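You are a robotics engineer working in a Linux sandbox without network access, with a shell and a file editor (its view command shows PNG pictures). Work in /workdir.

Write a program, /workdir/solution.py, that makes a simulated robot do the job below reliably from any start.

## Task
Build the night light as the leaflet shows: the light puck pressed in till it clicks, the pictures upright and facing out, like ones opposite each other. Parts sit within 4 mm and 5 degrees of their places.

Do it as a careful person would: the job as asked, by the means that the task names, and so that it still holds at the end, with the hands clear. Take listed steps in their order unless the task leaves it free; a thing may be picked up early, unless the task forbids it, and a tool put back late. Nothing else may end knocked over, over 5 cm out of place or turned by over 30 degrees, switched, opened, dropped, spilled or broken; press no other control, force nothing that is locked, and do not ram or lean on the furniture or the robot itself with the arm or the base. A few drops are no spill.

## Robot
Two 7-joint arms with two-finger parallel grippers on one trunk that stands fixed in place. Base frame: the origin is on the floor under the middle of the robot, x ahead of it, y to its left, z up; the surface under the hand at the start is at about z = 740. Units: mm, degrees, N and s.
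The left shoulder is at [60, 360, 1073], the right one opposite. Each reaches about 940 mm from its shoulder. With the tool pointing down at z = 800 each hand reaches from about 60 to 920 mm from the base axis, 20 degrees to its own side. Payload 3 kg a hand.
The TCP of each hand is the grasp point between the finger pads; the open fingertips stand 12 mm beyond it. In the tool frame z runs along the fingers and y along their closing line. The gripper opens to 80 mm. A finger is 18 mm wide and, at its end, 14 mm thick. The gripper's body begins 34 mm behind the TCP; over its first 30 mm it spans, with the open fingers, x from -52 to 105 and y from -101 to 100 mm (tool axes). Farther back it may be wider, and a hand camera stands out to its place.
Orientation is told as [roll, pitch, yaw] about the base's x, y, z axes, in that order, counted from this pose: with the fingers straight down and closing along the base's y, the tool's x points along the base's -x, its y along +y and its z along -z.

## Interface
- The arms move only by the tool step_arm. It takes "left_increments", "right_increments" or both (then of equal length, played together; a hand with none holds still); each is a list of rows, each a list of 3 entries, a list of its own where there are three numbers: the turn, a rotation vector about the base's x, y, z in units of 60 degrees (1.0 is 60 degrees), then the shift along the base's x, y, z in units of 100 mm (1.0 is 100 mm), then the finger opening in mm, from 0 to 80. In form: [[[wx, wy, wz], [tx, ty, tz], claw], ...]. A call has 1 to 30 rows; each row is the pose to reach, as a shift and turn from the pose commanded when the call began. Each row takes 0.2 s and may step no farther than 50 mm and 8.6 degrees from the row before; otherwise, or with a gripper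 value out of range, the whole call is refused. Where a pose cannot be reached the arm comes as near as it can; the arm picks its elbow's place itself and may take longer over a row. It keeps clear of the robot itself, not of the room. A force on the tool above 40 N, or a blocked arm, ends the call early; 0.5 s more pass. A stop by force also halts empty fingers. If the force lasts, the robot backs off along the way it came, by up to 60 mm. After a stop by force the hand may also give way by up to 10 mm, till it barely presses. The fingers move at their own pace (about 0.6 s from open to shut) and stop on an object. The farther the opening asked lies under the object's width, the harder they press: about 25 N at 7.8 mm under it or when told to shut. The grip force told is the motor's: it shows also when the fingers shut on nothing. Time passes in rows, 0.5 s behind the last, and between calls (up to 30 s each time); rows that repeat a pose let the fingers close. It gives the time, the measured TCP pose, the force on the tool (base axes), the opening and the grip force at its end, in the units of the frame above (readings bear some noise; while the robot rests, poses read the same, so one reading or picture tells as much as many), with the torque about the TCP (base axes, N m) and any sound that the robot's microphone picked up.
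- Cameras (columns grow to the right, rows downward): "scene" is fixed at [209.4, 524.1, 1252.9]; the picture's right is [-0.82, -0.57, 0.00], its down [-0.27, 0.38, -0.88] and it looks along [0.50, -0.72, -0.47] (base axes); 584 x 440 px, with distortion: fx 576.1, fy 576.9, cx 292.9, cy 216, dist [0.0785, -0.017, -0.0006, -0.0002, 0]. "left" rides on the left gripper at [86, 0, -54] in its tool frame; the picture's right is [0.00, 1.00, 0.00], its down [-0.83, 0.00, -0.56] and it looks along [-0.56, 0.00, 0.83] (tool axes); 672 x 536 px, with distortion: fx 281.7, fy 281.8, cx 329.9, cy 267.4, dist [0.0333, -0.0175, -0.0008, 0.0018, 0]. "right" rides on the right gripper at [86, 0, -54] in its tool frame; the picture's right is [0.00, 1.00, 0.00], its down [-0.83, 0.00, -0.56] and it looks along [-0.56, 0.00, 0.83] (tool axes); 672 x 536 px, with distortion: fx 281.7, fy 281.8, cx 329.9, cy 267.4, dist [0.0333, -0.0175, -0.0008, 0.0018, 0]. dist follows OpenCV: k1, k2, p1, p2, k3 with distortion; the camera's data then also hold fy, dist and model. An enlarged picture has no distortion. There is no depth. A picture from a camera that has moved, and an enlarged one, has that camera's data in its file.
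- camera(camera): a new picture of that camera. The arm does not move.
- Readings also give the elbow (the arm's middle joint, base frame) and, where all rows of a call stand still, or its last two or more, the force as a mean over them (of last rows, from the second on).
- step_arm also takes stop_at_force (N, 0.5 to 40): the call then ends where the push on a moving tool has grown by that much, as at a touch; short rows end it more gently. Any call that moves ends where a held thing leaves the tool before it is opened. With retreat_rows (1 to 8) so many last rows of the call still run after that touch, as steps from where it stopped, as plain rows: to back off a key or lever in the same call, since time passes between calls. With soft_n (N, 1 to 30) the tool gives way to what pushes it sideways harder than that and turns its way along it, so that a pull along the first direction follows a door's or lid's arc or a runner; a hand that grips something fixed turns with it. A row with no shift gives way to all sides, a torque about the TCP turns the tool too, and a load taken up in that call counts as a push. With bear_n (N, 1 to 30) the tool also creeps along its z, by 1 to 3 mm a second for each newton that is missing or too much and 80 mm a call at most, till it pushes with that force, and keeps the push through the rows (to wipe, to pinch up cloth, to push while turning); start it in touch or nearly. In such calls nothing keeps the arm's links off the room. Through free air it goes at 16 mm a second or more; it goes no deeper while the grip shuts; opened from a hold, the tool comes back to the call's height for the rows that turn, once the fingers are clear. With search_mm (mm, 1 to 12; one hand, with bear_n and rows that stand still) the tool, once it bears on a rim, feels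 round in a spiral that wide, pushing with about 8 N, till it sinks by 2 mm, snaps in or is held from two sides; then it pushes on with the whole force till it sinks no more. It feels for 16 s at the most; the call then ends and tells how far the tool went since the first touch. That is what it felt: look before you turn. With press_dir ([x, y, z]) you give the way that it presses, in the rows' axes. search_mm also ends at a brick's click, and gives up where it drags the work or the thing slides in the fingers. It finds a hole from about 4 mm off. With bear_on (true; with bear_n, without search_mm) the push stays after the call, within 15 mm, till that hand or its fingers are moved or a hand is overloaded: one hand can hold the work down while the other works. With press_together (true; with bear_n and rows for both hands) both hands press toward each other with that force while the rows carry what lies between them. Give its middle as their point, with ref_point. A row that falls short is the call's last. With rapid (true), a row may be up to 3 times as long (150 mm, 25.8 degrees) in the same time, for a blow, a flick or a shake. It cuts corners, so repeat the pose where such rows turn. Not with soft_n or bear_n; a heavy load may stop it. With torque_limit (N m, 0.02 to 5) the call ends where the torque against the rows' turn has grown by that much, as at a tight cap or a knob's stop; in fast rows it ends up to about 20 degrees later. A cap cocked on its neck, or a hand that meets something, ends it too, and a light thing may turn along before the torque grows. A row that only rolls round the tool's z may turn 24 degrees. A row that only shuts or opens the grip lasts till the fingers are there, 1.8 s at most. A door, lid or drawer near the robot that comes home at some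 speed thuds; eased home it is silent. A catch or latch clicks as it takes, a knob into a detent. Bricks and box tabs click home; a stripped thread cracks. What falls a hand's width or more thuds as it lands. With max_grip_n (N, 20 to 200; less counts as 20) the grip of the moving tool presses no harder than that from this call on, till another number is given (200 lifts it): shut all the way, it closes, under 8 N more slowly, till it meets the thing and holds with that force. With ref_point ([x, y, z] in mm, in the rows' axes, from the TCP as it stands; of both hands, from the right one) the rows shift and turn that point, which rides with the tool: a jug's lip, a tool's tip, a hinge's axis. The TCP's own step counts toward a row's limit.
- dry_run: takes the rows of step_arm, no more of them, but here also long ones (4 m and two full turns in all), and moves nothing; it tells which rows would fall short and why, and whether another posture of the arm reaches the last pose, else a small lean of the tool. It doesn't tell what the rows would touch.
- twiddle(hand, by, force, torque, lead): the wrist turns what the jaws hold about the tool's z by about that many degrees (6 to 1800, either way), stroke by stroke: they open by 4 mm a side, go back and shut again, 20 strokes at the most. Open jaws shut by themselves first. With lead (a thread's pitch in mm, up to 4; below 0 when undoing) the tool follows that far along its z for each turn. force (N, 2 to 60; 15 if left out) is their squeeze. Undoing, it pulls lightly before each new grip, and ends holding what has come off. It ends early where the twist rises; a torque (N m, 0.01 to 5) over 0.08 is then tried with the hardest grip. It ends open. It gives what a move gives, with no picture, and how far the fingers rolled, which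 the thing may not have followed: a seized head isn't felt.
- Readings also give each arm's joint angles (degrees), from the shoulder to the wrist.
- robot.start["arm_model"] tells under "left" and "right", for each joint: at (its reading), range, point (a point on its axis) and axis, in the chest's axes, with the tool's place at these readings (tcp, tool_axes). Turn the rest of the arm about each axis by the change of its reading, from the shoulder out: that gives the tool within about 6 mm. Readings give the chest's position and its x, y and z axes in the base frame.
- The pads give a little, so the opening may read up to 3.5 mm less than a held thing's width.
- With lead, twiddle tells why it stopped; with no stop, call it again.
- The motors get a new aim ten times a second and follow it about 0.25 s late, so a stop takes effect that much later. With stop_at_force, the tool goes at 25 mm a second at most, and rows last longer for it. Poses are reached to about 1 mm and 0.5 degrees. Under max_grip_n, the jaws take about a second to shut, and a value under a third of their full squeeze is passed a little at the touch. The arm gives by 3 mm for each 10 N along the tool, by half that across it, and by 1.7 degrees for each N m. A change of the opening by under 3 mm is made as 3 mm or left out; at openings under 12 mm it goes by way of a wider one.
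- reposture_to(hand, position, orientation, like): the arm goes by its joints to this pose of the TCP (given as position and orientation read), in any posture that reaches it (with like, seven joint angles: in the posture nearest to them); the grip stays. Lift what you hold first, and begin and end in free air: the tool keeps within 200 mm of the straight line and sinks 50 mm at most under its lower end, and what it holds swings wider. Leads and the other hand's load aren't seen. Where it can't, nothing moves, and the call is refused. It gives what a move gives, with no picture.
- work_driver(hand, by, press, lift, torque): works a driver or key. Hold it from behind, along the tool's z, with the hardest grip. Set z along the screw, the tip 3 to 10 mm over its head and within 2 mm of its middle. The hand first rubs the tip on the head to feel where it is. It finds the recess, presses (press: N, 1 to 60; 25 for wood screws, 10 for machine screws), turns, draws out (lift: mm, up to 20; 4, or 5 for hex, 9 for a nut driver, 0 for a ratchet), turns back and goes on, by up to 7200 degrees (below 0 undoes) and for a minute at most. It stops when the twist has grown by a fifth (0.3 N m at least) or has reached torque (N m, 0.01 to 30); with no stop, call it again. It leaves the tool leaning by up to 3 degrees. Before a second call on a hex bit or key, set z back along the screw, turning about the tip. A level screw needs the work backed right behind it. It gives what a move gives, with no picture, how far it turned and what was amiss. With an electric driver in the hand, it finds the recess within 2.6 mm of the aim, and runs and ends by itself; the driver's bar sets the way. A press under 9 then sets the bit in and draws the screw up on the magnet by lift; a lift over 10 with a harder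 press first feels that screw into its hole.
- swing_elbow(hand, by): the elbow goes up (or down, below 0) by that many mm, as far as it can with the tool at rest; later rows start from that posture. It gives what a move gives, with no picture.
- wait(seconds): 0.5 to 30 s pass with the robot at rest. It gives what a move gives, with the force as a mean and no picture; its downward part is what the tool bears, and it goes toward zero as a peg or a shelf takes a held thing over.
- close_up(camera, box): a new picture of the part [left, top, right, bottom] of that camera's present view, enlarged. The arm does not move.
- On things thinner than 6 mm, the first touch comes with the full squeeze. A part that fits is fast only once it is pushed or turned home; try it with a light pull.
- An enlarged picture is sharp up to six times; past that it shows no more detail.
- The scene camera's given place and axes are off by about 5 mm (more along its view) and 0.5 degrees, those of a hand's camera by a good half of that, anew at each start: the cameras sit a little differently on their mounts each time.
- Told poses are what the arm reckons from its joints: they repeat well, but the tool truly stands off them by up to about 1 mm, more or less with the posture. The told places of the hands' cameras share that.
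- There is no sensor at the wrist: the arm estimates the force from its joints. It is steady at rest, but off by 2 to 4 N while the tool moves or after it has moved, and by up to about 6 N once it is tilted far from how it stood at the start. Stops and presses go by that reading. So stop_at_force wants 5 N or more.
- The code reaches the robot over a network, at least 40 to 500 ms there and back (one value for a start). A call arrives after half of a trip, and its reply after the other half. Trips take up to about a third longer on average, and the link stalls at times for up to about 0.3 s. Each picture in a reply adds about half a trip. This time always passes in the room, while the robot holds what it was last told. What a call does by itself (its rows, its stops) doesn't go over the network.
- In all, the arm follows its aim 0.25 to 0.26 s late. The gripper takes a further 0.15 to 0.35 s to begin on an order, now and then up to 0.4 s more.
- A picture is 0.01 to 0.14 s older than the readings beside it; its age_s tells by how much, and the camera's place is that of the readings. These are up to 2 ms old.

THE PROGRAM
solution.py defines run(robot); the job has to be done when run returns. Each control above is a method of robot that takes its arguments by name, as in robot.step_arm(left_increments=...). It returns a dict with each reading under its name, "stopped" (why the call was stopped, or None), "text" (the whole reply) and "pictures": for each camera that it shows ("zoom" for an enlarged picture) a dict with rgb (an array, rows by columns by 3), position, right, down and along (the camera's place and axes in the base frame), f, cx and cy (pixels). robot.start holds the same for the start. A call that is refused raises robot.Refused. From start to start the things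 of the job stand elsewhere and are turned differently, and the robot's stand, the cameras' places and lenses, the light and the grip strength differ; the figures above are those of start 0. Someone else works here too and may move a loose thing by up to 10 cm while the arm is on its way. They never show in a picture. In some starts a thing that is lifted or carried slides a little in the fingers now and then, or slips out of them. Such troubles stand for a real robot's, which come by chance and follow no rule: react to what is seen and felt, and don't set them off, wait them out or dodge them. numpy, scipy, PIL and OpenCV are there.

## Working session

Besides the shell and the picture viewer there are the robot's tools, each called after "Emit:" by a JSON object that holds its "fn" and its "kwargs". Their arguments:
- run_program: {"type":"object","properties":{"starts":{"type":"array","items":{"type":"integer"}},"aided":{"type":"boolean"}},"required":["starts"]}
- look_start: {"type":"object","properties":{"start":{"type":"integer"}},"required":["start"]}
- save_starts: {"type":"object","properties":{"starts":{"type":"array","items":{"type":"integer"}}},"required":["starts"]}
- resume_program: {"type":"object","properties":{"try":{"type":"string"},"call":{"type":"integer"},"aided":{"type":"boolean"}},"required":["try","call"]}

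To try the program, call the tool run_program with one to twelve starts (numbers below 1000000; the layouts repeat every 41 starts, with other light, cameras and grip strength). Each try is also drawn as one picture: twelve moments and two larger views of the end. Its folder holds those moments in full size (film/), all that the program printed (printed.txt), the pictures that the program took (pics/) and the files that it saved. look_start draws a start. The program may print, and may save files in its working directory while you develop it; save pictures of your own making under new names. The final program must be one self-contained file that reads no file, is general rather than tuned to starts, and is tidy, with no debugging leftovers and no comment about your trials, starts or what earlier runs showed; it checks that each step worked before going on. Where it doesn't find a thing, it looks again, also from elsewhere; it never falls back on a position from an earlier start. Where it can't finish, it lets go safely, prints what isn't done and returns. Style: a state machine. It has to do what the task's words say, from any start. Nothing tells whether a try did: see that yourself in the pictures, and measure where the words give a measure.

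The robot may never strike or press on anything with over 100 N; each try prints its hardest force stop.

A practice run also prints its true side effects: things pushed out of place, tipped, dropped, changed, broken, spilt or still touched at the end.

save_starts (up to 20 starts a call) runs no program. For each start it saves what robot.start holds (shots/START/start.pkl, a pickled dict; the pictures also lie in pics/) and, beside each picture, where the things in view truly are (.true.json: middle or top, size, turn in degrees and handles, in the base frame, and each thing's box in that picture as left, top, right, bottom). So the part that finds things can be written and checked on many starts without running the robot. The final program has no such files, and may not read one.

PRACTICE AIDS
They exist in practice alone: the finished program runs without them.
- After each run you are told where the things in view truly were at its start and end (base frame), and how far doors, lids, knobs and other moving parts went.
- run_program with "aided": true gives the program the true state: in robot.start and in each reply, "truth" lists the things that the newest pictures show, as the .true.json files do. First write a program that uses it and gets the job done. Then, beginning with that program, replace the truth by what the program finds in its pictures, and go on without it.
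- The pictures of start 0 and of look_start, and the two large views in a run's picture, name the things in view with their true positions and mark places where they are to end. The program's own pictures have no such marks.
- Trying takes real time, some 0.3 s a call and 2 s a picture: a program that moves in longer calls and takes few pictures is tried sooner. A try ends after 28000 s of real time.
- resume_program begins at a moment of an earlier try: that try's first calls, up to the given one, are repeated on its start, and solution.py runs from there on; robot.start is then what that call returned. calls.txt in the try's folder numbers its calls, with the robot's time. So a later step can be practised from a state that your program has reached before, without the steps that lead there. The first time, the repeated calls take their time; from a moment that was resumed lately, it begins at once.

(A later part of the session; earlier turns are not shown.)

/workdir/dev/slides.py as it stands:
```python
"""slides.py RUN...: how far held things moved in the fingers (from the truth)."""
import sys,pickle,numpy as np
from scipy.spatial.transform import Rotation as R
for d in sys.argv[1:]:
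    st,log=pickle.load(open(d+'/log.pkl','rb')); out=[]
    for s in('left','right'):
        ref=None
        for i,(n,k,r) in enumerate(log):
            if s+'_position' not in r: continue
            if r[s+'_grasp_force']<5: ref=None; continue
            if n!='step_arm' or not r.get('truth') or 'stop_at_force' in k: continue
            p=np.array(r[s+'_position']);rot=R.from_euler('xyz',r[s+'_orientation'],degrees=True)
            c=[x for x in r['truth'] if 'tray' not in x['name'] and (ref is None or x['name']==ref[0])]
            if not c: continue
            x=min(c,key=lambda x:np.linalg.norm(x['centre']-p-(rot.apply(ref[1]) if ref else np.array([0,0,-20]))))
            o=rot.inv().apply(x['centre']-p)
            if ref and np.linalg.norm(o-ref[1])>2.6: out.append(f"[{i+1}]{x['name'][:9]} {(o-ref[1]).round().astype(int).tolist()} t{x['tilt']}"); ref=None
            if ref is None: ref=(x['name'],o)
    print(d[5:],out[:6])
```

Emit:
{"fn": "run_program", "kwargs": {"starts": [48,49,50,51,52,53,54,55,56,57,58,59], "aided": true}}

```text
start 48: the program ran to its end; ended at 625 s after 427 calls; force stops 0; side effects: none; picture: runs/014_start48/film.png
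truly, at the start (base frame, mm): lamp base middle [736.0, -30.0, 750.0], turned 47.0 degrees; yellow diffuser middle [698.0, 208.0, 772.0], turned 92.0 degrees; lamp post middle [736.0, 246.0, 794.0], turned -90.0 degrees; lamp post middle [736.0, 202.0, 794.0], turned -90.0 degrees; lamp post middle [736.0, 158.0, 794.0], turned -90.0 degrees; lamp post middle [736.0, 114.0, 794.0], turned -90.0 degrees; whale panel middle [771.0, -260.0, 785.0], turned -114.0 degrees; jellyfish panel middle [729.0, -241.0, 785.0], turned -114.0 degrees; jellyfish panel middle [645.0, -204.0, 785.0], turned -114.0 degrees; whale panel middle [687.0, -223.0, 785.0], turned -114.0 degrees; lamp roof middle [661.0, -340.0, 768.0], turned -114.0 degrees; light puck middle [621.0, 237.0, 761.0], turned 69.0 degrees; beige lamp tray middle [681.0, 180.0, 749.0], turned -90.0 degrees; green lamp tray middle [682.0, -292.0, 751.0], turned -114.0 degrees; night light leaflet middle [1016.0, -6.0, 873.0], turned -102.0 degrees
truly, at the end (base frame, mm): lamp base middle [673.0, -35.0, 750.0], turned 42.0 degrees; yellow diffuser middle [673.0, -35.0, 800.0], turned -106.0 degrees; lamp post middle [676.0, 27.0, 796.0], turned -138.0 degrees; lamp post middle [611.0, -32.0, 796.0], turned -47.0 degrees; lamp post middle [735.0, -39.0, 796.0], turned -49.0 degrees; lamp post middle [669.0, -97.0, 796.0], turned -48.0 degrees; whale panel middle [706.0, -6.0, 801.0], turned 132.0 degrees; jellyfish panel middle [643.0, -2.0, 801.0], turned -138.0 degrees; jellyfish panel middle [702.0, -68.0, 801.0], turned 42.0 degrees; whale panel middle [640.0, -64.0, 801.0], turned -48.0 degrees; lamp roof middle [673.0, -35.0, 862.0], turned -138.0 degrees; light puck middle [673.0, -35.0, 771.0],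 turned 63.0 degrees; green lamp tray middle [681.0, -292.0, 751.0], turned -114.0 degrees
CHECK: the panel does not sit in its seat
The night light is built.

start 49: the program ran to its end; ended at 485 s after 389 calls; force stops 1, the hardest at 40 N; side effects: none; picture: runs/014_start49/film.png
truly, at the start (base frame, mm): lamp base middle [758.0, -59.0, 750.0], turned -15.0 degrees; yellow diffuser middle [734.0, 136.0, 772.0], turned -103.0 degrees; lamp post middle [794.0, 248.0, 794.0], turned -89.0 degrees; lamp post middle [795.0, 204.0, 794.0], turned -89.0 degrees; lamp post middle [796.0, 160.0, 794.0], turned -89.0 degrees; lamp post middle [797.0, 116.0, 794.0], turned -89.0 degrees; whale panel middle [807.0, -213.0, 785.0], turned -88.0 degrees; jellyfish panel middle [761.0, -215.0, 785.0], turned -88.0 degrees; jellyfish panel middle [669.0, -219.0, 785.0], turned -88.0 degrees; whale panel middle [715.0, -217.0, 785.0], turned -88.0 degrees; lamp roof middle [743.0, -334.0, 768.0], turned -88.0 degrees; light puck middle [673.0, 200.0, 761.0], turned 84.0 degrees; green lamp tray middle [741.0, -282.0, 751.0], turned -88.0 degrees; beige lamp tray middle [740.0, 181.0, 749.0], turned -89.0 degrees
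truly, at the end (base frame, mm): lamp base middle [677.0, -30.0, 750.0], turned -15.0 degrees; yellow diffuser middle [678.0, -30.0, 800.0], turned -119.0 degrees; lamp post middle [646.0, 24.0, 796.0], turned -104.0 degrees; lamp post middle [624.0, -61.0, 796.0], turned -15.0 degrees; lamp post middle [731.0, 1.0, 796.0], turned -15.0 degrees; lamp post middle [708.0, -84.0, 796.0], turned -15.0 degrees; whale panel middle [689.0, 13.0, 801.0], turned 164.0 degrees; jellyfish panel middle [635.0, -18.0, 801.0], turned -105.0 degrees; jellyfish panel middle [720.0, -41.0, 801.0], turned 75.0 degrees; whale panel middle [666.0, -72.0, 801.0], turned -15.0 degrees; lamp roof middle [678.0, -30.0, 863.0], turned -105.0 degrees; light puck middle [677.0, -30.0, 771.0], turned 84.0 degrees
The night light is built.

start 50: the program ran to its end; ended at 515 s after 387 calls; force stops 0; side effects: none; picture: runs/014_start50/film.png
truly, at the start (base frame, mm): lamp base middle [730.0, -82.0, 750.0], turned -144.0 degrees; yellow diffuser middle [707.0, 80.0, 772.0], turned 48.0 degrees; lamp post middle [773.0, 189.0, 794.0], turned -88.0 degrees; lamp post middle [774.0, 145.0, 794.0], turned -88.0 degrees; lamp post middle [775.0, 101.0, 794.0], turned -88.0 degrees; lamp post middle [777.0, 57.0, 794.0], turned -88.0 degrees; whale panel middle [808.0, -265.0, 785.0], turned -76.0 degrees; jellyfish panel middle [763.0, -276.0, 785.0], turned -76.0 degrees; jellyfish panel middle [674.0, -298.0, 785.0], turned -76.0 degrees; whale panel middle [718.0, -287.0, 785.0], turned -76.0 degrees; lamp roof middle [769.0, -396.0, 768.0], turned -76.0 degrees; light puck middle [682.0, 169.0, 761.0], turned -149.0 degrees; beige lamp tray middle [720.0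, 121.0, 749.0], turned -88.0 degrees
truly, at the end (base frame, mm): lamp base middle [651.0, -78.0, 750.0], turned -133.0 degrees; yellow diffuser middle [651.0, -77.0, 800.0], turned 54.0 degrees; lamp post middle [589.0, -80.0, 796.0], turned -133.0 degrees; lamp post middle [653.0, -140.0, 796.0], turned -43.0 degrees; lamp post middle [649.0, -15.0, 796.0], turned -44.0 degrees; lamp post middle [713.0, -75.0, 796.0], turned -42.0 degrees; whale panel middle [619.0, -47.0, 801.0], turned -133.0 degrees; jellyfish panel middle [621.0, -109.0, 801.0], turned -43.0 degrees; jellyfish panel middle [681.0, -46.0, 801.0], turned 137.0 degrees; whale panel middle [684.0, -108.0, 801.0], turned 47.0 degrees; lamp roof middle [650.0, -78.0, 862.0], turned -133.0 degrees; light puck middle [651.0, -78.0, 771.0], turned -147.0 degrees
The night light is built.

start 51: the program ran to its end; ended at 661 s after 426 calls; force stops 0; side effects: none; picture: runs/014_start51/film.png
truly, at the start (base frame, mm): lamp base middle [841.0, -80.0, 750.0], turned -70.0 degrees; yellow diffuser middle [675.0, 63.0, 772.0], turned 161.0 degrees; lamp post middle [767.0, 198.0, 794.0], turned -94.0 degrees; lamp post middle [763.0, 154.0, 794.0], turned -94.0 degrees; lamp post middle [760.0, 110.0, 794.0], turned -94.0 degrees; lamp post middle [757.0, 66.0, 794.0], turned -94.0 degrees; whale panel middle [803.0, -255.0, 785.0], turned -86.0 degrees; jellyfish panel middle [757.0, -258.0, 785.0], turned -86.0 degrees; jellyfish panel middle [665.0, -264.0, 785.0], turned -86.0 degrees; whale panel middle [711.0, -261.0, 785.0], turned -86.0 degrees; lamp roof middle [742.0, -377.0, 768.0], turned -86.0 degrees; light puck middle [670.0, 179.0, 761.0], turned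 -94.0 degrees; beige lamp tray middle [707.0, 136.0, 749.0], turned -94.0 degrees; green lamp tray middle [739.0, -325.0, 751.0], turned -86.0 degrees
truly, at the end (base frame, mm): lamp base middle [654.0, -52.0, 750.0], turned -71.0 degrees; yellow diffuser middle [654.0, -52.0, 800.0], turned 146.0 degrees; lamp post middle [598.0, -25.0, 796.0], turned -71.0 degrees; lamp post middle [626.0, -108.0, 796.0], turned 18.0 degrees; lamp post middle [682.0, 3.0, 796.0], turned 19.0 degrees; lamp post middle [710.0, -80.0, 796.0], turned 17.0 degrees; whale panel middle [640.0, -10.0, 801.0], turned -162.0 degrees; jellyfish panel middle [612.0, -67.0, 801.0], turned -71.0 degrees; whale panel middle [668.0, -93.0, 801.0], turned 19.0 degrees; lamp roof middle [655.0, -53.0, 863.0], turned -161.0 degrees; light puck middle [654.0, -52.0, 771.0], turned -106.0 degrees
truly, parts that move: brown mailer tuck flap turns from 90 (shut) to 0 (open) degrees: 0 at the start, 0 to 0 on the way, 0 at the end
MAKE_ROOM: the base is not where it was
The night light is built.

start 52: the program ran to its end; ended at 567 s after 392 calls; force stops 0; side effects: none; picture: runs/014_start52/film.png
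truly, at the start (base frame, mm): lamp base middle [730.0, -28.0, 750.0], turned -164.0 degrees; yellow diffuser middle [676.0, 155.0, 772.0], turned -24.0 degrees; lamp post middle [786.0, 246.0, 794.0], turned -90.0 degrees; lamp post middle [786.0, 202.0, 794.0], turned -90.0 degrees; lamp post middle [786.0, 158.0, 794.0], turned -90.0 degrees; lamp post middle [786.0, 114.0, 794.0], turned -90.0 degrees; whale panel middle [803.0, -241.0, 785.0], turned -102.0 degrees; jellyfish panel middle [758.0, -232.0, 785.0], turned -102.0 degrees; jellyfish panel middle [668.0, -212.0, 785.0], turned -102.0 degrees; whale panel middle [713.0, -222.0, 785.0], turned -102.0 degrees; lamp roof middle [710.0, -342.0, 768.0], turned -102.0 degrees; light puck middle [691.0, 220.0, 761.0], turned -90.0 degrees; green lamp tray middle [722.0, -291.0, 751.0], turned -102.0 degrees
truly, at the end (base frame, mm): lamp base middle [684.0, -12.0, 750.0], turned -165.0 degrees; yellow diffuser middle [683.0, -12.0, 800.0], turned -27.0 degrees; lamp post middle [629.0, 19.0, 796.0], turned -75.0 degrees; lamp post middle [653.0, -66.0, 796.0], turned 16.0 degrees; lamp post middle [715.0, 42.0, 796.0], turned 15.0 degrees; lamp post middle [738.0, -43.0, 796.0], turned 15.0 degrees; whale panel middle [673.0, 31.0, 801.0], turned -165.0 degrees; jellyfish panel middle [641.0, -24.0, 801.0], turned -75.0 degrees; jellyfish panel middle [727.0, 0.0, 801.0], turned 105.0 degrees; whale panel middle [696.0, -54.0, 801.0], turned 15.0 degrees; lamp roof middle [684.0, -12.0, 863.0], turned -165.0 degrees; light puck middle [684.0, -12.0, 771.0], turned -87.0 degrees
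The night light is built.

start 53: the program ran to its end; ended at 491 s after 384 calls; force stops 0; side effects: none; picture: runs/014_start53/film.png
truly, at the start (base frame, mm): lamp base middle [680.0, -168.0, 750.0], turned 160.0 degrees; yellow diffuser middle [628.0, 40.0, 772.0], turned -19.0 degrees; lamp post middle [671.0, 146.0, 794.0], turned -83.0 degrees; lamp post middle [676.0, 103.0, 794.0], turned -83.0 degrees; lamp post middle [681.0, 59.0, 794.0], turned -83.0 degrees; lamp post middle [687.0, 15.0, 794.0], turned -83.0 degrees; whale panel middle [703.0, -330.0, 785.0], turned -89.0 degrees; jellyfish panel middle [657.0, -331.0, 785.0], turned -89.0 degrees; jellyfish panel middle [565.0, -332.0, 785.0], turned -89.0 degrees; whale panel middle [611.0, -331.0, 785.0], turned -89.0 degrees; lamp roof middle [636.0, -449.0, 768.0], turned -89.0 degrees; light puck middle [579.0, 109.0, 761.0], turned -83.0 degrees; beige lamp tray middle [624.0, 74.0, 749.0], turned -83.0 degrees; green lamp tray middle [635.0, -397.0, 751.0], turned -89.0 degrees
truly, at the end (base frame, mm): lamp base middle [600.0, -129.0, 750.0], turned 155.0 degrees; yellow diffuser middle [599.0, -129.0, 800.0], turned -44.0 degrees; lamp post middle [579.0, -70.0, 796.0], turned -115.0 degrees; lamp post middle [541.0, -150.0, 796.0], turned -116.0 degrees; lamp post middle [658.0, -108.0, 796.0], turned -115.0 degrees; lamp post middle [621.0, -188.0, 796.0], turned -116.0 degrees; whale panel middle [618.0, -89.0, 801.0], turned 154.0 degrees; jellyfish panel middle [560.0, -110.0, 801.0], turned -115.0 degrees; jellyfish panel middle [640.0, -148.0, 801.0], turned 64.0 degrees; whale panel middle [581.0, -169.0, 801.0], turned -25.0 degrees; lamp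 roof middle [599.0, -129.0, 862.0], turned -115.0 degrees; light puck middle [600.0, -129.0, 771.0], turned -94.0 degrees; green lamp tray middle [635.0, -397.0, 751.0], turned -89.0 degrees
The night light is built.

start 54: the program ran to its end; ended at 524 s after 394 calls; force stops 0; side effects: none; picture: runs/014_start54/film.png
truly, at the start (base frame, mm): lamp base middle [724.0, -115.0, 750.0], turned 171.0 degrees; yellow diffuser middle [573.0, 98.0, 772.0], turned 16.0 degrees; lamp post middle [686.0, 196.0, 794.0], turned -90.0 degrees; lamp post middle [686.0, 152.0, 794.0], turned -90.0 degrees; lamp post middle [686.0, 108.0, 794.0], turned -90.0 degrees; lamp post middle [686.0, 64.0, 794.0], turned -90.0 degrees; whale panel middle [707.0, -306.0, 785.0], turned -106.0 degrees; jellyfish panel middle [663.0, -293.0, 785.0], turned -106.0 degrees; jellyfish panel middle [574.0, -267.0, 785.0], turned -106.0 degrees; whale panel middle [619.0, -280.0, 785.0], turned -106.0 degrees; lamp roof middle [608.0, -400.0, 768.0], turned -106.0 degrees; light puck middle [641.0, 120.0, 761.0], turned -174.0 degrees; beige lamp tray middle [631.0, 130.0, 749.0], turned -90.0 degrees; green lamp tray middle [622.0, -350.0, 751.0], turned -106.0 degrees
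truly, at the end (base frame, mm): lamp base middle [654.0, -54.0, 750.0], turned -171.0 degrees; yellow diffuser middle [654.0, -55.0, 800.0], turned 10.0 degrees; lamp post middle [603.0, -18.0, 796.0], turned -81.0 degrees; lamp post middle [617.0, -105.0, 796.0], turned -81.0 degrees; lamp post middle [690.0, -4.0, 796.0], turned -81.0 degrees; lamp post middle [704.0, -91.0, 796.0], turned -81.0 degrees; whale panel middle [647.0, -10.0, 801.0], turned -171.0 degrees; jellyfish panel middle [611.0, -61.0, 801.0], turned -81.0 degrees; jellyfish panel middle [697.0, -47.0, 801.0], turned 99.0 degrees; whale panel middle [661.0, -98.0, 801.0], turned 9.0 degrees; lamp roof middle [654.0, -54.0, 862.0], turned -81.0 degrees; light puck middle [654.0, -54.0, 771.0], turned -179.0 degrees; green lamp tray middle [621.0, -349.0, 751.0], turned -106.0 degrees
The night light is built.

start 55: the program ran to its end; ended at 477 s after 361 calls; force stops 0; side effects: none; picture: runs/014_start55/film.png
truly, at the start (base frame, mm): lamp base middle [646.0, -35.0, 750.0], turned 127.0 degrees; yellow diffuser middle [589.0, 177.0, 772.0], turned 172.0 degrees; lamp post middle [679.0, 246.0, 794.0], turned -96.0 degrees; lamp post middle [675.0, 202.0, 794.0], turned -96.0 degrees; lamp post middle [671.0, 158.0, 794.0], turned -96.0 degrees; lamp post middle [666.0, 115.0, 794.0], turned -96.0 degrees; whale panel middle [711.0, -222.0, 785.0], turned -88.0 degrees; jellyfish panel middle [665.0, -224.0, 785.0], turned -88.0 degrees; jellyfish panel middle [573.0, -227.0, 785.0], turned -88.0 degrees; whale panel middle [619.0, -225.0, 785.0], turned -88.0 degrees; lamp roof middle [647.0, -342.0, 768.0], turned -88.0 degrees; light puck middle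 [582.0, 230.0, 761.0], turned -96.0 degrees; beige lamp tray middle [618.0, 186.0, 749.0], turned -96.0 degrees; green lamp tray middle [645.0, -290.0, 751.0], turned -88.0 degrees; night light leaflet middle [959.0, -54.0, 873.0], turned -81.0 degrees
truly, at the end (base frame, mm): lamp base middle [646.0, -35.0, 750.0], turned 127.0 degrees; yellow diffuser middle [647.0, -35.0, 800.0], turned 165.0 degrees; lamp post middle [585.0, -25.0, 796.0], turned -144.0 degrees; lamp post middle [637.0, -96.0, 796.0], turned -53.0 degrees; lamp post middle [655.0, 27.0, 796.0], turned -53.0 degrees; lamp post middle [708.0, -44.0, 796.0], turned -53.0 degrees; whale panel middle [621.0, 1.0, 801.0], turned -143.0 degrees; jellyfish panel middle [612.0, -61.0, 801.0], turned -53.0 degrees; jellyfish panel middle [682.0, -9.0, 801.0], turned 127.0 degrees; whale panel middle [673.0, -69.0, 801.0], turned 36.0 degrees; lamp roof middle [647.0, -34.0, 862.0], turned -144.0 degrees; light puck middle [646.0, -35.0, 771.0], turned -85.0 degrees; green lamp tray middle [645.0, -290.0, 751.0], turned -88.0 degrees; beige lamp tray middle [617.0, 186.0, 749.0], turned -96.0 degrees
The night light is built.

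start 56: the program ran to its end; ended at 535 s after 384 calls; force stops 0; side effects: none; picture: runs/014_start56/film.png
truly, at the start (base frame, mm): lamp base middle [726.0, -31.0, 750.0], turned 142.0 degrees; yellow diffuser middle [612.0, 159.0, 772.0], turned -143.0 degrees; lamp post middle [686.0, 246.0, 794.0], turned -90.0 degrees; lamp post middle [686.0, 202.0, 794.0], turned -90.0 degrees; lamp post middle [686.0, 158.0, 794.0], turned -90.0 degrees; lamp post middle [686.0, 114.0, 794.0], turned -90.0 degrees; whale panel middle [702.0, -231.0, 785.0], turned -107.0 degrees; jellyfish panel middle [658.0, -217.0, 785.0], turned -107.0 degrees; jellyfish panel middle [570.0, -190.0, 785.0], turned -107.0 degrees; whale panel middle [614.0, -204.0, 785.0], turned -107.0 degrees; lamp roof middle [602.0, -323.0, 768.0], turned -107.0 degrees; light puck middle [591.0, 220.0, 761.0], turned -90.0 degrees; green lamp tray middle [617.0, -273.0, 751.0], turned -107.0 degrees; beige lamp tray middle [631.0, 180.0, 749.0], turned -90.0 degrees
truly, at the end (base frame, mm): lamp base middle [676.0, -33.0, 750.0], turned 132.0 degrees; yellow diffuser middle [676.0, -33.0, 800.0], turned -147.0 degrees; lamp post middle [680.0, 29.0, 796.0], turned -137.0 degrees; lamp post middle [614.0, -30.0, 796.0], turned -49.0 degrees; lamp post middle [739.0, -37.0, 796.0], turned -48.0 degrees; lamp post middle [673.0, -96.0, 796.0], turned -48.0 degrees; whale panel middle [710.0, -4.0, 801.0], turned 132.0 degrees; jellyfish panel middle [648.0, -1.0, 801.0], turned -138.0 degrees; jellyfish panel middle [705.0, -66.0, 801.0], turned 42.0 degrees; whale panel middle [644.0, -63.0, 801.0], turned -48.0 degrees; lamp roof middle [677.0, -33.0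, 862.0], turned -139.0 degrees; light puck middle [676.0, -33.0, 771.0], turned -93.0 degrees; green lamp tray middle [618.0, -274.0, 751.0], turned -107.0 degrees; beige lamp tray middle [631.0, 180.0, 749.0], turned -90.0 degrees
The night light is built.

start 57: the program ran to its end; ended at 450 s after 358 calls; force stops 0; side effects: none; picture: runs/014_start57/film.png
truly, at the start (base frame, mm): lamp base middle [683.0, -32.0, 750.0], turned -146.0 degrees; yellow diffuser middle [614.0, 158.0, 772.0], turned -109.0 degrees; lamp post middle [736.0, 246.0, 794.0], turned -90.0 degrees; lamp post middle [736.0, 202.0, 794.0], turned -90.0 degrees; lamp post middle [736.0, 158.0, 794.0], turned -90.0 degrees; lamp post middle [736.0, 114.0, 794.0], turned -90.0 degrees; whale panel middle [759.0, -253.0, 785.0], turned -93.0 degrees; jellyfish panel middle [713.0, -251.0, 785.0], turned -93.0 degrees; jellyfish panel middle [621.0, -247.0, 785.0], turned -93.0 degrees; whale panel middle [667.0, -249.0, 785.0], turned -93.0 degrees; lamp roof middle [685.0, -368.0, 768.0], turned -93.0 degrees; light puck middle [693.0, 109.0, 761.0], turned 171.0 degrees; beige lamp tray middle [681.0, 180.0, 749.0], turned -90.0 degrees; green lamp tray middle [687.0, -316.0, 751.0], turned -93.0 degrees; night light leaflet middle [977.0, -2.0, 873.0], turned -95.0 degrees
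truly, at the end (base frame, mm): lamp base middle [683.0, -32.0, 750.0], turned -145.0 degrees; yellow diffuser middle [683.0, -33.0, 800.0], turned -120.0 degrees; lamp post middle [622.0, -21.0, 796.0], turned -146.0 degrees; lamp post middle [672.0, -94.0, 796.0], turned -56.0 degrees; lamp post middle [694.0, 29.0, 796.0], turned -55.0 degrees; lamp post middle [745.0, -44.0, 796.0], turned -55.0 degrees; whale panel middle [659.0, 3.0, 801.0], turned -146.0 degrees; jellyfish panel middle [646.0, -58.0, 801.0], turned -55.0 degrees; jellyfish panel middle [720.0, -8.0, 801.0], turned 125.0 degrees; whale panel middle [709.0, -68.0, 801.0], turned 35.0 degrees; lamp roof middle [683.0, -32.0, 862.0], turned -145.0 degrees; light puck middle [683.0, -32.0, 771.0], turned 147.0 degrees; green lamp tray middle [686.0, -316.0, 751.0], turned -93.0 degrees
The night light is built.

start 58: the program ran to its end; ended at 696 s after 277 calls; force stops 0; side effects: none; picture: runs/014_start58/film.png
truly, at the start (base frame, mm): lamp base middle [628.0, 9.0, 750.0], turned -135.0 degrees; yellow diffuser middle [574.0, 209.0, 772.0], turned 10.0 degrees; lamp post middle [686.0, 296.0, 794.0], turned -90.0 degrees; lamp post middle [686.0, 252.0, 794.0], turned -90.0 degrees; lamp post middle [686.0, 208.0, 794.0], turned -90.0 degrees; lamp post middle [686.0, 164.0, 794.0], turned -90.0 degrees; whale panel middle [704.0, -163.0, 785.0], turned -78.0 degrees; jellyfish panel middle [659.0, -172.0, 785.0], turned -78.0 degrees; jellyfish panel middle [569.0, -191.0, 785.0], turned -78.0 degrees; whale panel middle [614.0, -182.0, 785.0], turned -78.0 degrees; lamp roof middle [661.0, -292.0, 768.0], turned -78.0 degrees; light puck middle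 [591.0, 270.0, 761.0], turned -90.0 degrees; beige lamp tray middle [631.0, 230.0, 749.0], turned -90.0 degrees; green lamp tray middle [650.0, -242.0, 751.0], turned -78.0 degrees
truly, at the end (base frame, mm): lamp base middle [629.0, 7.0, 750.0], turned -135.0 degrees; yellow diffuser middle [629.0, 7.0, 800.0], turned 10.0 degrees; lamp post middle [643.0, 358.0, 748.0], turned -31.0 degrees; lamp post middle [567.0, 7.0, 796.0], turned -45.0 degrees; lamp post middle [691.0, 7.0, 796.0], turned -45.0 degrees; lamp post middle [629.0, -55.0, 796.0], turned -45.0 degrees; whale panel middle [704.0, -163.0, 785.0], turned -78.0 degrees; jellyfish panel middle [659.0, -172.0, 785.0], turned -78.0 degrees; jellyfish panel middle [569.0, -191.0, 785.0], turned -78.0 degrees; whale panel middle [614.0, -182.0, 785.0], turned -78.0 degrees; lamp roof middle [661.0, -292.0, 768.0], turned -78.0 degrees; light puck middle [629.0, 7.0, 771.0], turned -89.0 degrees; beige lamp tray middle [631.0, 230.0, 749.0], turned -90.0 degrees; green lamp tray middle [650.0, -242.0, 751.0], turned -78.0 degrees
  !![177] l [686.3 295.3 948. ] [0.1 0.3 0. ] F [0.9 0.6 0.2] o 0.0 30.9  stopped in row 3 (left hand): the held thing left the tool; the commanded pose is now the measured one  q [ -1  22   7 108  -4  51   8]
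CARRY: the left hand lost its part
SURVEY: not everything was found
SURVEY: not everything was found
SURVEY: not everything was found
SURVEY: not everything was found
SURVEY: not everything was found
SURVEY: not everything was found
SURVEY: not everything was found
SURVEY: not everything was found
Not fitted: post, panel, panel, panel, panel, roof

start 59: the program ran to its end; ended at 756 s after 459 calls; force stops 0; side effects: none; picture: runs/014_start59/film.png
truly, at the start (base frame, mm): lamp base middle [702.0, -125.0, 750.0], turned -88.0 degrees; yellow diffuser middle [582.0, 27.0, 772.0], turned -7.0 degrees; lamp post middle [676.0, 146.0, 794.0], turned -103.0 degrees; lamp post middle [666.0, 103.0, 794.0], turned -103.0 degrees; lamp post middle [656.0, 60.0, 794.0], turned -103.0 degrees; lamp post middle [646.0, 17.0, 794.0], turned -103.0 degrees; whale panel middle [713.0, -322.0, 785.0], turned -78.0 degrees; jellyfish panel middle [668.0, -331.0, 785.0], turned -78.0 degrees; jellyfish panel middle [578.0, -350.0, 785.0], turned -78.0 degrees; whale panel middle [623.0, -340.0, 785.0], turned -78.0 degrees; lamp roof middle [670.0, -451.0, 768.0], turned -78.0 degrees; light puck middle [568.0, 123.0, 761.0], turned 6.0 degrees; green lamp tray middle [659.0, -400.0, 751.0], turned -78.0 degrees; beige lamp tray middle [608.0, 94.0, 749.0], turned -103.0 degrees
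truly, at the end (base frame, mm): lamp base middle [623.0, -97.0, 750.0], turned -92.0 degrees; yellow diffuser middle [623.0, -97.0, 800.0], turned -68.0 degrees; lamp post middle [580.0, -52.0, 796.0], turned -92.0 degrees; lamp post middle [578.0, -140.0, 796.0], turned -91.0 degrees; lamp post middle [668.0, -54.0, 796.0], turned -91.0 degrees; lamp post middle [666.0, -142.0, 796.0], turned -2.0 degrees; whale panel middle [713.0, -322.0, 785.0], turned -81.0 degrees; jellyfish panel middle [579.0, -95.0, 801.0], turned -91.0 degrees; jellyfish panel middle [667.0, -98.0, 801.0], turned 89.0 degrees; whale panel middle [621.0, -140.0, 801.0], turned -2.0 degrees; lamp roof middle [666.0, -449.0, 768.0], turned -80.0 degrees; light puck middle [623.0, -97.0, 771.0], turned 8.0 degrees; green lamp tray middle [657.0, -398.0, 751.0], turned -81.0 degrees
LOCATE: the puck is not where it was
  !![341] r [ 713.2 -321.8  843.2] [ -0.3   0.1 101.6] F [-0.4 -1.3  1.1] o 0.0 19.5  stopped in row 4 (right hand): the held thing left the tool; the commanded pose is now the measured one  q [-29  42  36 102 -33  46 -78]
GRASP: the right hand lost its part
ALIGN: the panel was not made out in the fingers
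ALIGN: the panel was not made out in the fingers
ALIGN: the panel was not made out in the fingers
ALIGN: the panel was not made out in the fingers
ALIGN: the panel was not made out in the fingers
ALIGN: the panel was not made out in the fingers
ALIGN: the panel was not made out in the fingers
ALIGN: the panel was not made out in the fingers
Not fitted: panel, roof
```

```bash
cd /workdir; python3 dev/judge.py runs/014* | grep -v -E 'leaflet|spool|coil|hub|lamp base' | cut -c1-200 | head -40; python3 dev/slides.py runs/014* | cut -c1-200; grep -h -B6 'CHECK:' runs/014_start48/trace.txt | cut -c1-160;  grep -h -B3 -A3 '!!.*40 N' runs/014_start49/trace.txt | cut -c1-200; grep -h -B8 'MAKE_ROOM:' runs/014_start51/trace.txt | cut -c1-160
```

```text
## 014_start48 OK (13 seen) ['55:snap'] calls 427 t 624.4 {'align': 12, 'carry': 12, 'grasp': 12, 'insert': 12, 'locate': 12, 'make_room': 3, 'next_part': 13, 'survey': 2, 'withdraw': 1}
## 014_start49 OK (12 seen) ['54:snap'] calls 389 t 484.8 {'withdraw': 1}
## 014_start50 OK (12 seen) ['55:snap'] calls 387 t 515.3 {'withdraw': 1}
## 014_start51 OK (12 seen) ['72:snap'] calls 426 t 660.4 {'make_room': 3, 'survey': 2, 'withdraw': 1}
      [40] blue parts tray [885, 400, 573] yaw 90 tilt 0
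## 014_start52 OK (12 seen) ['56:snap'] calls 392 t 567.3 {'withdraw': 1}
## 014_start53 OK (13 seen) ['56:snap'] calls 384 t 491.0 {'withdraw': 1}
## 014_start54 OK (13 seen) ['54:snap'] calls 394 t 523.5 {'withdraw': 1}
## 014_start55 OK (14 seen) ['38:snap'] calls 361 t 477.3 {'withdraw': 1}
## 014_start56 OK (14 seen) ['59:snap'] calls 384 t 535.2 {'withdraw': 1}
## 014_start57 OK (13 seen) ['38:snap'] calls 358 t 449.6 {'withdraw': 1}
## 014_start58 BAD [('lamp post', [214.1, 194.3], 740.0, 14, 90), ('whale panel', [67.2, 129.2], 744.0, -33, 0), ('whale panel', 'faces in'), ('jellyfish panel', [105.4, 103.8], 744.0, -33, 0), ('jell
      [177] lamp post [638, 350, 754] yaw -126 tilt 93
      [178] lamp post [643, 358, 748] yaw -31 tilt 90
## 014_start59 BAD [('whale panel', [97.8, 177.7], 744.0, 11, 1), ('whale panel', 'faces in'), ('lamp roof', [350.3, 55.3], 744.0, 12, 0), ('whale panel', 'not opposite')] (13 seen) ['69:snap'] calls 
      [23] light puck [549, 57, 761] yaw 5 tilt 0
      [361] lamp roof [666, -449, 768] yaw -80 tilt 0
      [378] whale panel [531, -360, 1041] yaw -180 tilt 10
      [391] whale panel [629, -230, 1043] yaw -180 tilt 15
014_start48 ['[272]whale pan [0, 0, -16] t0', '[407]lamp roof [0, 0, -5] t0']
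014_start49 []
014_start50 []
014_start51 ['[53]light puc [0, 1, -5] t0', '[155]lamp post [0, 0, -16] t0', '[230]lamp post [1, 0, -13] t0']
014_start52 []
014_start53 ['[367]lamp roof [0, 0, -4] t0']
014_start54 ['[237]jellyfish [3, 0, 0] t0', '[272]whale pan [1, 3, 0] t0', '[339]whale pan [2, -1, 0] t0']
014_start55 ['[344]lamp roof [1, 0, -3] t0']
014_start56 []
014_start57 []
014_start58 ['[177]lamp post [-47, 54, -153] t93']
014_start59 ['[341]whale pan [1, -1, -25] t2']
    [290] r [640.  -64.7 876.9] [  0.1  -0.3 132. ] F [ 0.1 -1.1  0.9] o 79.9 0.1    q [  20   32    8  104   -5   45 -102]
    [291] r [640.6 -64.7 911.5] [  0.2  -0.4 131.9] F [-1.8  0.2 -0.1] o 79.9 0.0    q [  20   28    8  103   -5   49 -102]
    fit[292] BASE at [672.84 -35.35 739.85] yaw -48.5 lean [-0.  0.] moved [-0.21 -1.07 -0.18] [ 0.    0.   -0.02] support 0.98
    fit[294] GATE at [640.17 -64.47 760.19] yaw 41.7 lean [-0.  0.] moved [0.26 0.06 0.34] [-0.    0.    0.12] support 0.88
    fit[294] GATE at [640.94 -64.56 761.48] yaw 41.7 lean [-0.  0.] moved [ 0.77 -0.09  1.28] [-0.   -0.    0.01] support 0.91
    fit[294] PANEL at [638.99 -65.52 763.6 ] yaw 41.7 lean [-0.92  0.28] moved [-1.18 -1.05  3.4 ] [-0.92  0.28  0.08] support 0.76
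CHECK: the panel does not sit in its seat
    [51] l [676.6 -29.9 784.9] [  0.    0.1 -15.2] F [-1.7 -0.8  9.4] o 20.8 0.0    q [28 54  6 79 -6 48 20]
    [52] l [676.7 -30.  784.8] [  0.1   0.  -15.1] F [-3.3  1.3 14.4] o 20.8 0.0    q [28 54  6 79 -6 48 20]
    [53] l [677.  -30.1 784.7] [  0.    0.1 -15.2] F [-6.4  1.9 19.7] o 20.8 0.0    q [28 54  6 78 -6 48 20]
  !![54] l [677.8 -30.2 783.7] [  0.    0.2 -15.2] F [-0.8  0.5  2.1] o 20.8 0.0  stopped in row 2 (left hand): the force on the tool passed its limit at 40 N (the readings are from after the stop); t
    [55] l [676.  -29.1 787.8] [  0.    0.1 -15.2] F [ 0.   0.8 -0.8] o 20.8 0.0    q [28 54  6 79 -6 48 20]
    [56] l [676.  -28.6 812.9] [  0.    0.1 -15.2] F [-0.5 -0.2 -1.1] o 20.8 0.0    q [28 51  6 80 -6 49 20]
    [57] l [676.3 -28.7 812.9] [ -0.1  -0.3 -15.2] F [-1.2  0.  -1.3] o 79.9 0.1    q [28 51  6 81 -6 49 20]
    [7] l [ 419.9  400.1 1059.6] [-0.2  0.  -0.4] F [ 0.4 -0.6  0.9] o 80.0 0.0    q [ -1 -33  -5 152  -3  61  -4]
    [8] r [805.6 -93.8 874.3] [  0.2  -0.1 109.2] F [-0.4 -0.3  0.2] o 80.0 0.1    q [  9  64  22  50 -20  70 -83]
    [9] r [804.6 -94.6 848.1] [  0.1   0.  109. ] F [ 0.5  0.3 -0.5] o 80.0 0.1    q [  9  65  21  51 -21  67 -82]
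    [10] r [804.5 -94.7 848.2] [  0.1   0.  109. ] F [ 0.5  0.8 -0.3] o 49.9 0.0    q [  9  65  21  51 -21  67 -82]
    fit[11] BASE at [841.08 -79.56 739.97] yaw 19.8 lean [ 0. -0.] moved [ 1.08  2.94 -0.03] [ 0.   -0.    0.81] support 0.99
    [12] r [806.6 -92.1 790.8] [ -0.4   0.3 109.9] F [0.2 0.1 0.2] o 49.9 0.0    q [ 10  72  20  47 -22  64 -83]
    [13] r [806.6 -92.2 790.9] [  0.2  -0.1 109.8] F [-0.1  0.3  0.3] o 49.9 0.1    q [ 11  73  20  45 -21  65 -84]
    fit[14] BASE at [843.38 -79.75 740.2 ] yaw 22.1 lean [ 0. -0.] moved [ 2.29 -0.2   0.23] [-0.   -0.    2.33] support 0.12
MAKE_ROOM: the base is not where it was
```

```bash
cd /workdir; grep -h -B12 -A48 'GRASP: the right' runs/014_start59/trace.txt | cut -c1-170
```

```text
== grasp panel [330] cpu 50
    [331] r [ 710.9 -323.1  879.2] [ 0.  -0.2 51.3] F [-2.5 -0.3  2.6] o 22.0 0.0    q [-24  35  30 103 -23  47 -34]
    [332] r [ 714.2 -322.3  879.4] [ -0.1   0.  101.7] F [-2.5 -2.8  2.4] o 22.0 0.1    q [-30  39  38 102 -30  50 -80]
    [333] r [ 713.  -320.9  864.5] [ -0.1   0.  101.6] F [-2.2 -3.1  2.9] o 22.0 0.1    q [-29  40  37 102 -31  48 -80]
    [334] r [ 713.7 -321.4  846.2] [ -0.1   0.  101.6] F [-1.8 -1.3  3.3] o 22.0 0.2    q [-28  42  35 102 -32  47 -79]
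    fit[335] PANEL at [ 712.2  -322.53  744.56] yaw 11.9 lean [ 0. -0.] moved [-1.41 -0.9   0.08] [ 0.   -0.    0.28] support 1.00
    [336] r [ 714.1 -322.2  818.9] [  0.1  -0.1 101.5] F [-2.4 -1.9  1.5] o 22.0 0.1 {'stop_at_force': 8}   q [-28  45  35 101 -34  45 -78]
    [337] r [ 714.1 -322.2  819.1] [  0.1  -0.1 101.5] F [-2.4 -1.9  1.5] o 22.0 0.1    q [-28  45  35 101 -34  45 -78]
    [338] r [ 712.9 -321.3  820.3] [  0.1  -0.1 101.5] F [-1.4 -2.7  1.5] o 22.0 0.0    q [-28  45  35 101 -34  45 -78]
    [339] r [ 714.  -321.1  819.2] [  0.1  -0.1 101.5] F [-2.2 -1.5  2.5] o 22.0 0.0    q [-28  45  35 101 -34  45 -78]
    [340] r [ 713.8 -321.   819.3] [  0.3   0.4 101.6] F [-3.6 -1.9  2.1] o 3.0 24.7 {'max_grip_n': 40}   q [-27  45  34 101 -35  46 -77]
  !![341] r [ 713.2 -321.8  843.2] [ -0.3   0.1 101.6] F [-0.4 -1.3  1.1] o 0.0 19.5  stopped in row 4 (right hand): the held thing left the tool; the commanded pose is n
GRASP: the right hand lost its part
== survey panel [341] cpu 50
    [342] r [ 713.2 -321.7  843.2] [ -0.3   0.1 101.6] F [-0.4 -1.4  1.1] o 8.1 0.0    q [-29  42  36 102 -33  46 -78]
    [343] r [ 713.8 -321.9  940.4] [ -0.3   0.  101.6] F [ 0.2 -1.   0.5] o 8.1 0.0    q [-32  33  41 101 -26  55 -82]
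    [344] r [ 713.3 -321.4  940.6] [ -0.3   0.1 101.6] F [-2.1 -0.7  2.4] o 80.0 0.2    q [-32  33  41 101 -26  55 -82]
    [345] r [ 659.9 -230.4 1069.8] [-0.1 15.  -0.2] F [-1.1 -1.2  2.9] o 80.0 0.1    q [-14  24  31  88  -8  86  18]
    [346] l [ 660.7  130.4 1069.5] [-0.1 15.4  0. ] F [ 0.6 -0.1 -2.4] o 80.0 0.0    q [ 9 28 14 79  0 88 22]
    fit[348] BASE at [622.89 -97.94 737.79] yaw -1.7 lean [ 0. -0.] moved [-0.37  0.05 -1.68] [-0.    0.    0.04] support 0.98
    fit[348] BASE at [622.92 -97.93 737.85] yaw -1.7 lean [-0.  0.] moved [ 0.42  2.07 -2.15] [-0.    0.   -2.68] support 0.95
    fit[348] PANEL at [619.21 -58.59 759.57] yaw -87.7 lean [ 0. -0.] moved [-5.39 -4.57  0.1 ] [ 0.   -0.    4.05] support 0.45
    fit[348] PANEL at [ 714.32 -323.44  744.02] yaw 11.0 lean [-0.  0.] moved [3.05 0.16 0.02] [-0.    0.   -0.99] support 0.96
    fit[348] ROOF at [ 667.33 -452.96  744.15] yaw 11.3 lean [-0. -0.] moved [ 2.33 -2.96  0.15] [-0.   -0.    0.28] support 0.96
== make_room panel [348] cpu 58
== next_part panel [348] cpu 58
    [349] l [475.9  60.4 987.8] [  0.  -33.2 -46.6] F [ 1.2  1.1 -0.1] o 80.0 0.1    q [ 29  -5  14 149  51   4 -54]
== locate panel [349] cpu 58
    [350] r [ 714.5 -323.2  879.6] [  0.1  -0.1 101.5] F [-1.6 -1.   1.7] o 80.0 0.1    q [-31  40  39 101 -31  51 -80]
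    fit[351] PANEL at [ 711.66 -306.75  744.05] yaw 9.7 lean [-0.  0.] moved [-2.67 16.69  0.02] [-0.   -0.   -1.31] support 0.50
    fit[352] PANEL at [ 710.45 -299.23  744.02] yaw 9.3 lean [-0.  0.] moved [-3.87 24.21 -0.  ] [-0.    0.   -1.67] support 0.57
== grasp panel [352] cpu 58
    [353] r [ 714.3 -323.4  879.5] [  0.1  -0.1 101.3] F [-2.  -1.1  2. ] o 22.4 0.0    q [-31  39  39 101 -31  50 -79]
    [354] r [ 710.7 -299.7  863.3] [ 0.  -0.1 99.3] F [-1.2 -0.5  3. ] o 22.4 0.0    q [-28  40  38 102 -32  49 -75]
    [355] r [ 709.8 -298.7  845.6] [ 0.1 -0.1 99.3] F [-1.3 -2.4  1.2] o 22.4 0.0    q [-27  42  37 102 -33  47 -74]
    [356] r [ 711.2 -298.9  844.6] [-0.2  0.3 99.2] F [-1.5 -1.5  1.4] o 22.4 0.0    q [-27  42  36 102 -33  47 -74]
    [357] r [ 709.9 -299.3  844.7] [-0.2  0.2 99.3] F [-0.1 -2.9  1.4] o 22.4 0.1    q [-27  42  36 102 -33  47 -74]
    fit[358] PANEL at [ 711.14 -301.85  744.04] yaw 11.5 lean [-0.  0.] moved [ 0.69 -2.62  0.02] [ 0.   -0.    2.12] support 0.74
    [359] r [ 710.7 -299.3  819.5] [ 0.  -0.2 99.3] F [-1.1 -1.8  3.7] o 22.4 0.1 {'stop_at_force': 8}   q [-26  45  35 101 -34  45 -73]
    [360] r [ 710.6 -299.4  819.3] [ 0.  -0.2 99.3] F [-1.1 -1.9  3.6] o 22.4 0.0    q [-26  45  35 101 -34  45 -73]
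    [361] r [ 710.6 -299.4  819.3] [ 0.1 -0.1 99.3] F [-1.1 -1.2  3.9] o 3.0 25.6 {'max_grip_n': 40}   q [-26  45  35 101 -34  45 -73]
    [362] r [ 710.2 -298.9  843. ] [ 0.  -0.2 99.3] F [-2.1 -1.7  1.2] o 3.0 24.7    q [-27  42  36 102 -33  47 -74]
== carry panel [362] cpu 59
    [363] r [ 709.5 -298.7  937.5] [ 0.1 -0.2 99.3] F [-1.7 -3.2  1.2] o 3.0 24.7    q [-32  34  43 102 -27  56 -78]
    [364] r [625.  -54.8 941. ] [ 0.   0.1 -1.2] F [-1.2 -3.3  2.1] o 3.0 24.7    q [  3  27  29 105 -16  52  40]
== align panel [364] cpu 59
    fit[366] GATE at [624.12 -54.09 759.5 ] yaw -92.1 lean [ 0. -0.] moved [-0.48 -0.07  0.03] [-0.    0.   -0.38] support 0.72
    fit[366] GATE at [624.01 -52.65 759.7 ] yaw -91.7 lean [ 0. -0.] moved [-0.11  1.43  0.2 ] [-0.   -0.    0.43] support 0.95
    fit[366] PANEL at [621.93 -54.76 866.29] yaw -91.5 lean [-0.09 -0.2 ] moved [-2.94  0.04  0.29] [-0.09 -0.3  -0.32] support 0.51
    fit[366] PANEL at [634.22 -54.52 866.37] yaw -91.3 lean [ 0.24 -1.23] moved [9.35 0.28 0.37] [ 0.24 -1.33 -0.08] support 0.48
    fit[366] PANEL at [597.78 -54.44 864.22] yaw -91.7 lean [ 0.04 11.07] moved [-17.96   0.17  -2.36] [-0.18  3.97 -0.47] support 0.46
    fit[366] PANEL at [629.02 -55.97 865.9 ] yaw -97.8 lean [-0.04  0.41] moved [ 4.15 -1.17 -0.1 ] [-0.04  0.31  0.45] support 0.33
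    fit[366] PANEL at [634.44 -54.49 867.08] yaw -91.2 lean [ 0.22 -2.62] moved [0.43 0.5  0.54] [ 0.37  4.28 -0.04] support 0.46
    fit[366] PANEL at [635.43 -54.22 865.87] yaw -84.6 lean [-0.12 -1.31] moved [10.56  0.58 -0.13] [-0.12 -1.41 -0.37] support 0.31
    fit[366] PANEL at [596.12 -54.27 867.39] yaw -91.5 lean [ 0.13 12.97] moved [-10.61   0.15  -0.87] [-0.25 -1.13 -0.34] support 0.44
    fit[366] PANEL at [608.28 -49.97 866.07] yaw -105.2 lean [1.39 2.97] moved [-16.59   4.83   0.07] [1.39 2.87 0.06] support 0.32
    fit[366] PANEL at [647.05 -54.5  877.66] yaw -90.7 lean [ -0.13 -13.51] moved [4.04 0.67 9.46] [0.04 0.39 0.48] support 0.43
    fit[366] PANEL at [610.8  -57.82 864.18] yaw -78.3 lean [-0.09  0.94] moved [-14.07  -3.02  -1.82] [-0.1   0.84 -1.11] support 0.38
ALIGN: the panel was not made out in the fingers
== survey panel [366] cpu 62
    [367] r [ 699.9 -130.4 1070. ] [ 0.   0.  -0.4] F [-1.7 -1.3  2.3] o 3.0 24.8    q [ -4  26  29  86 -13  71  28]
```

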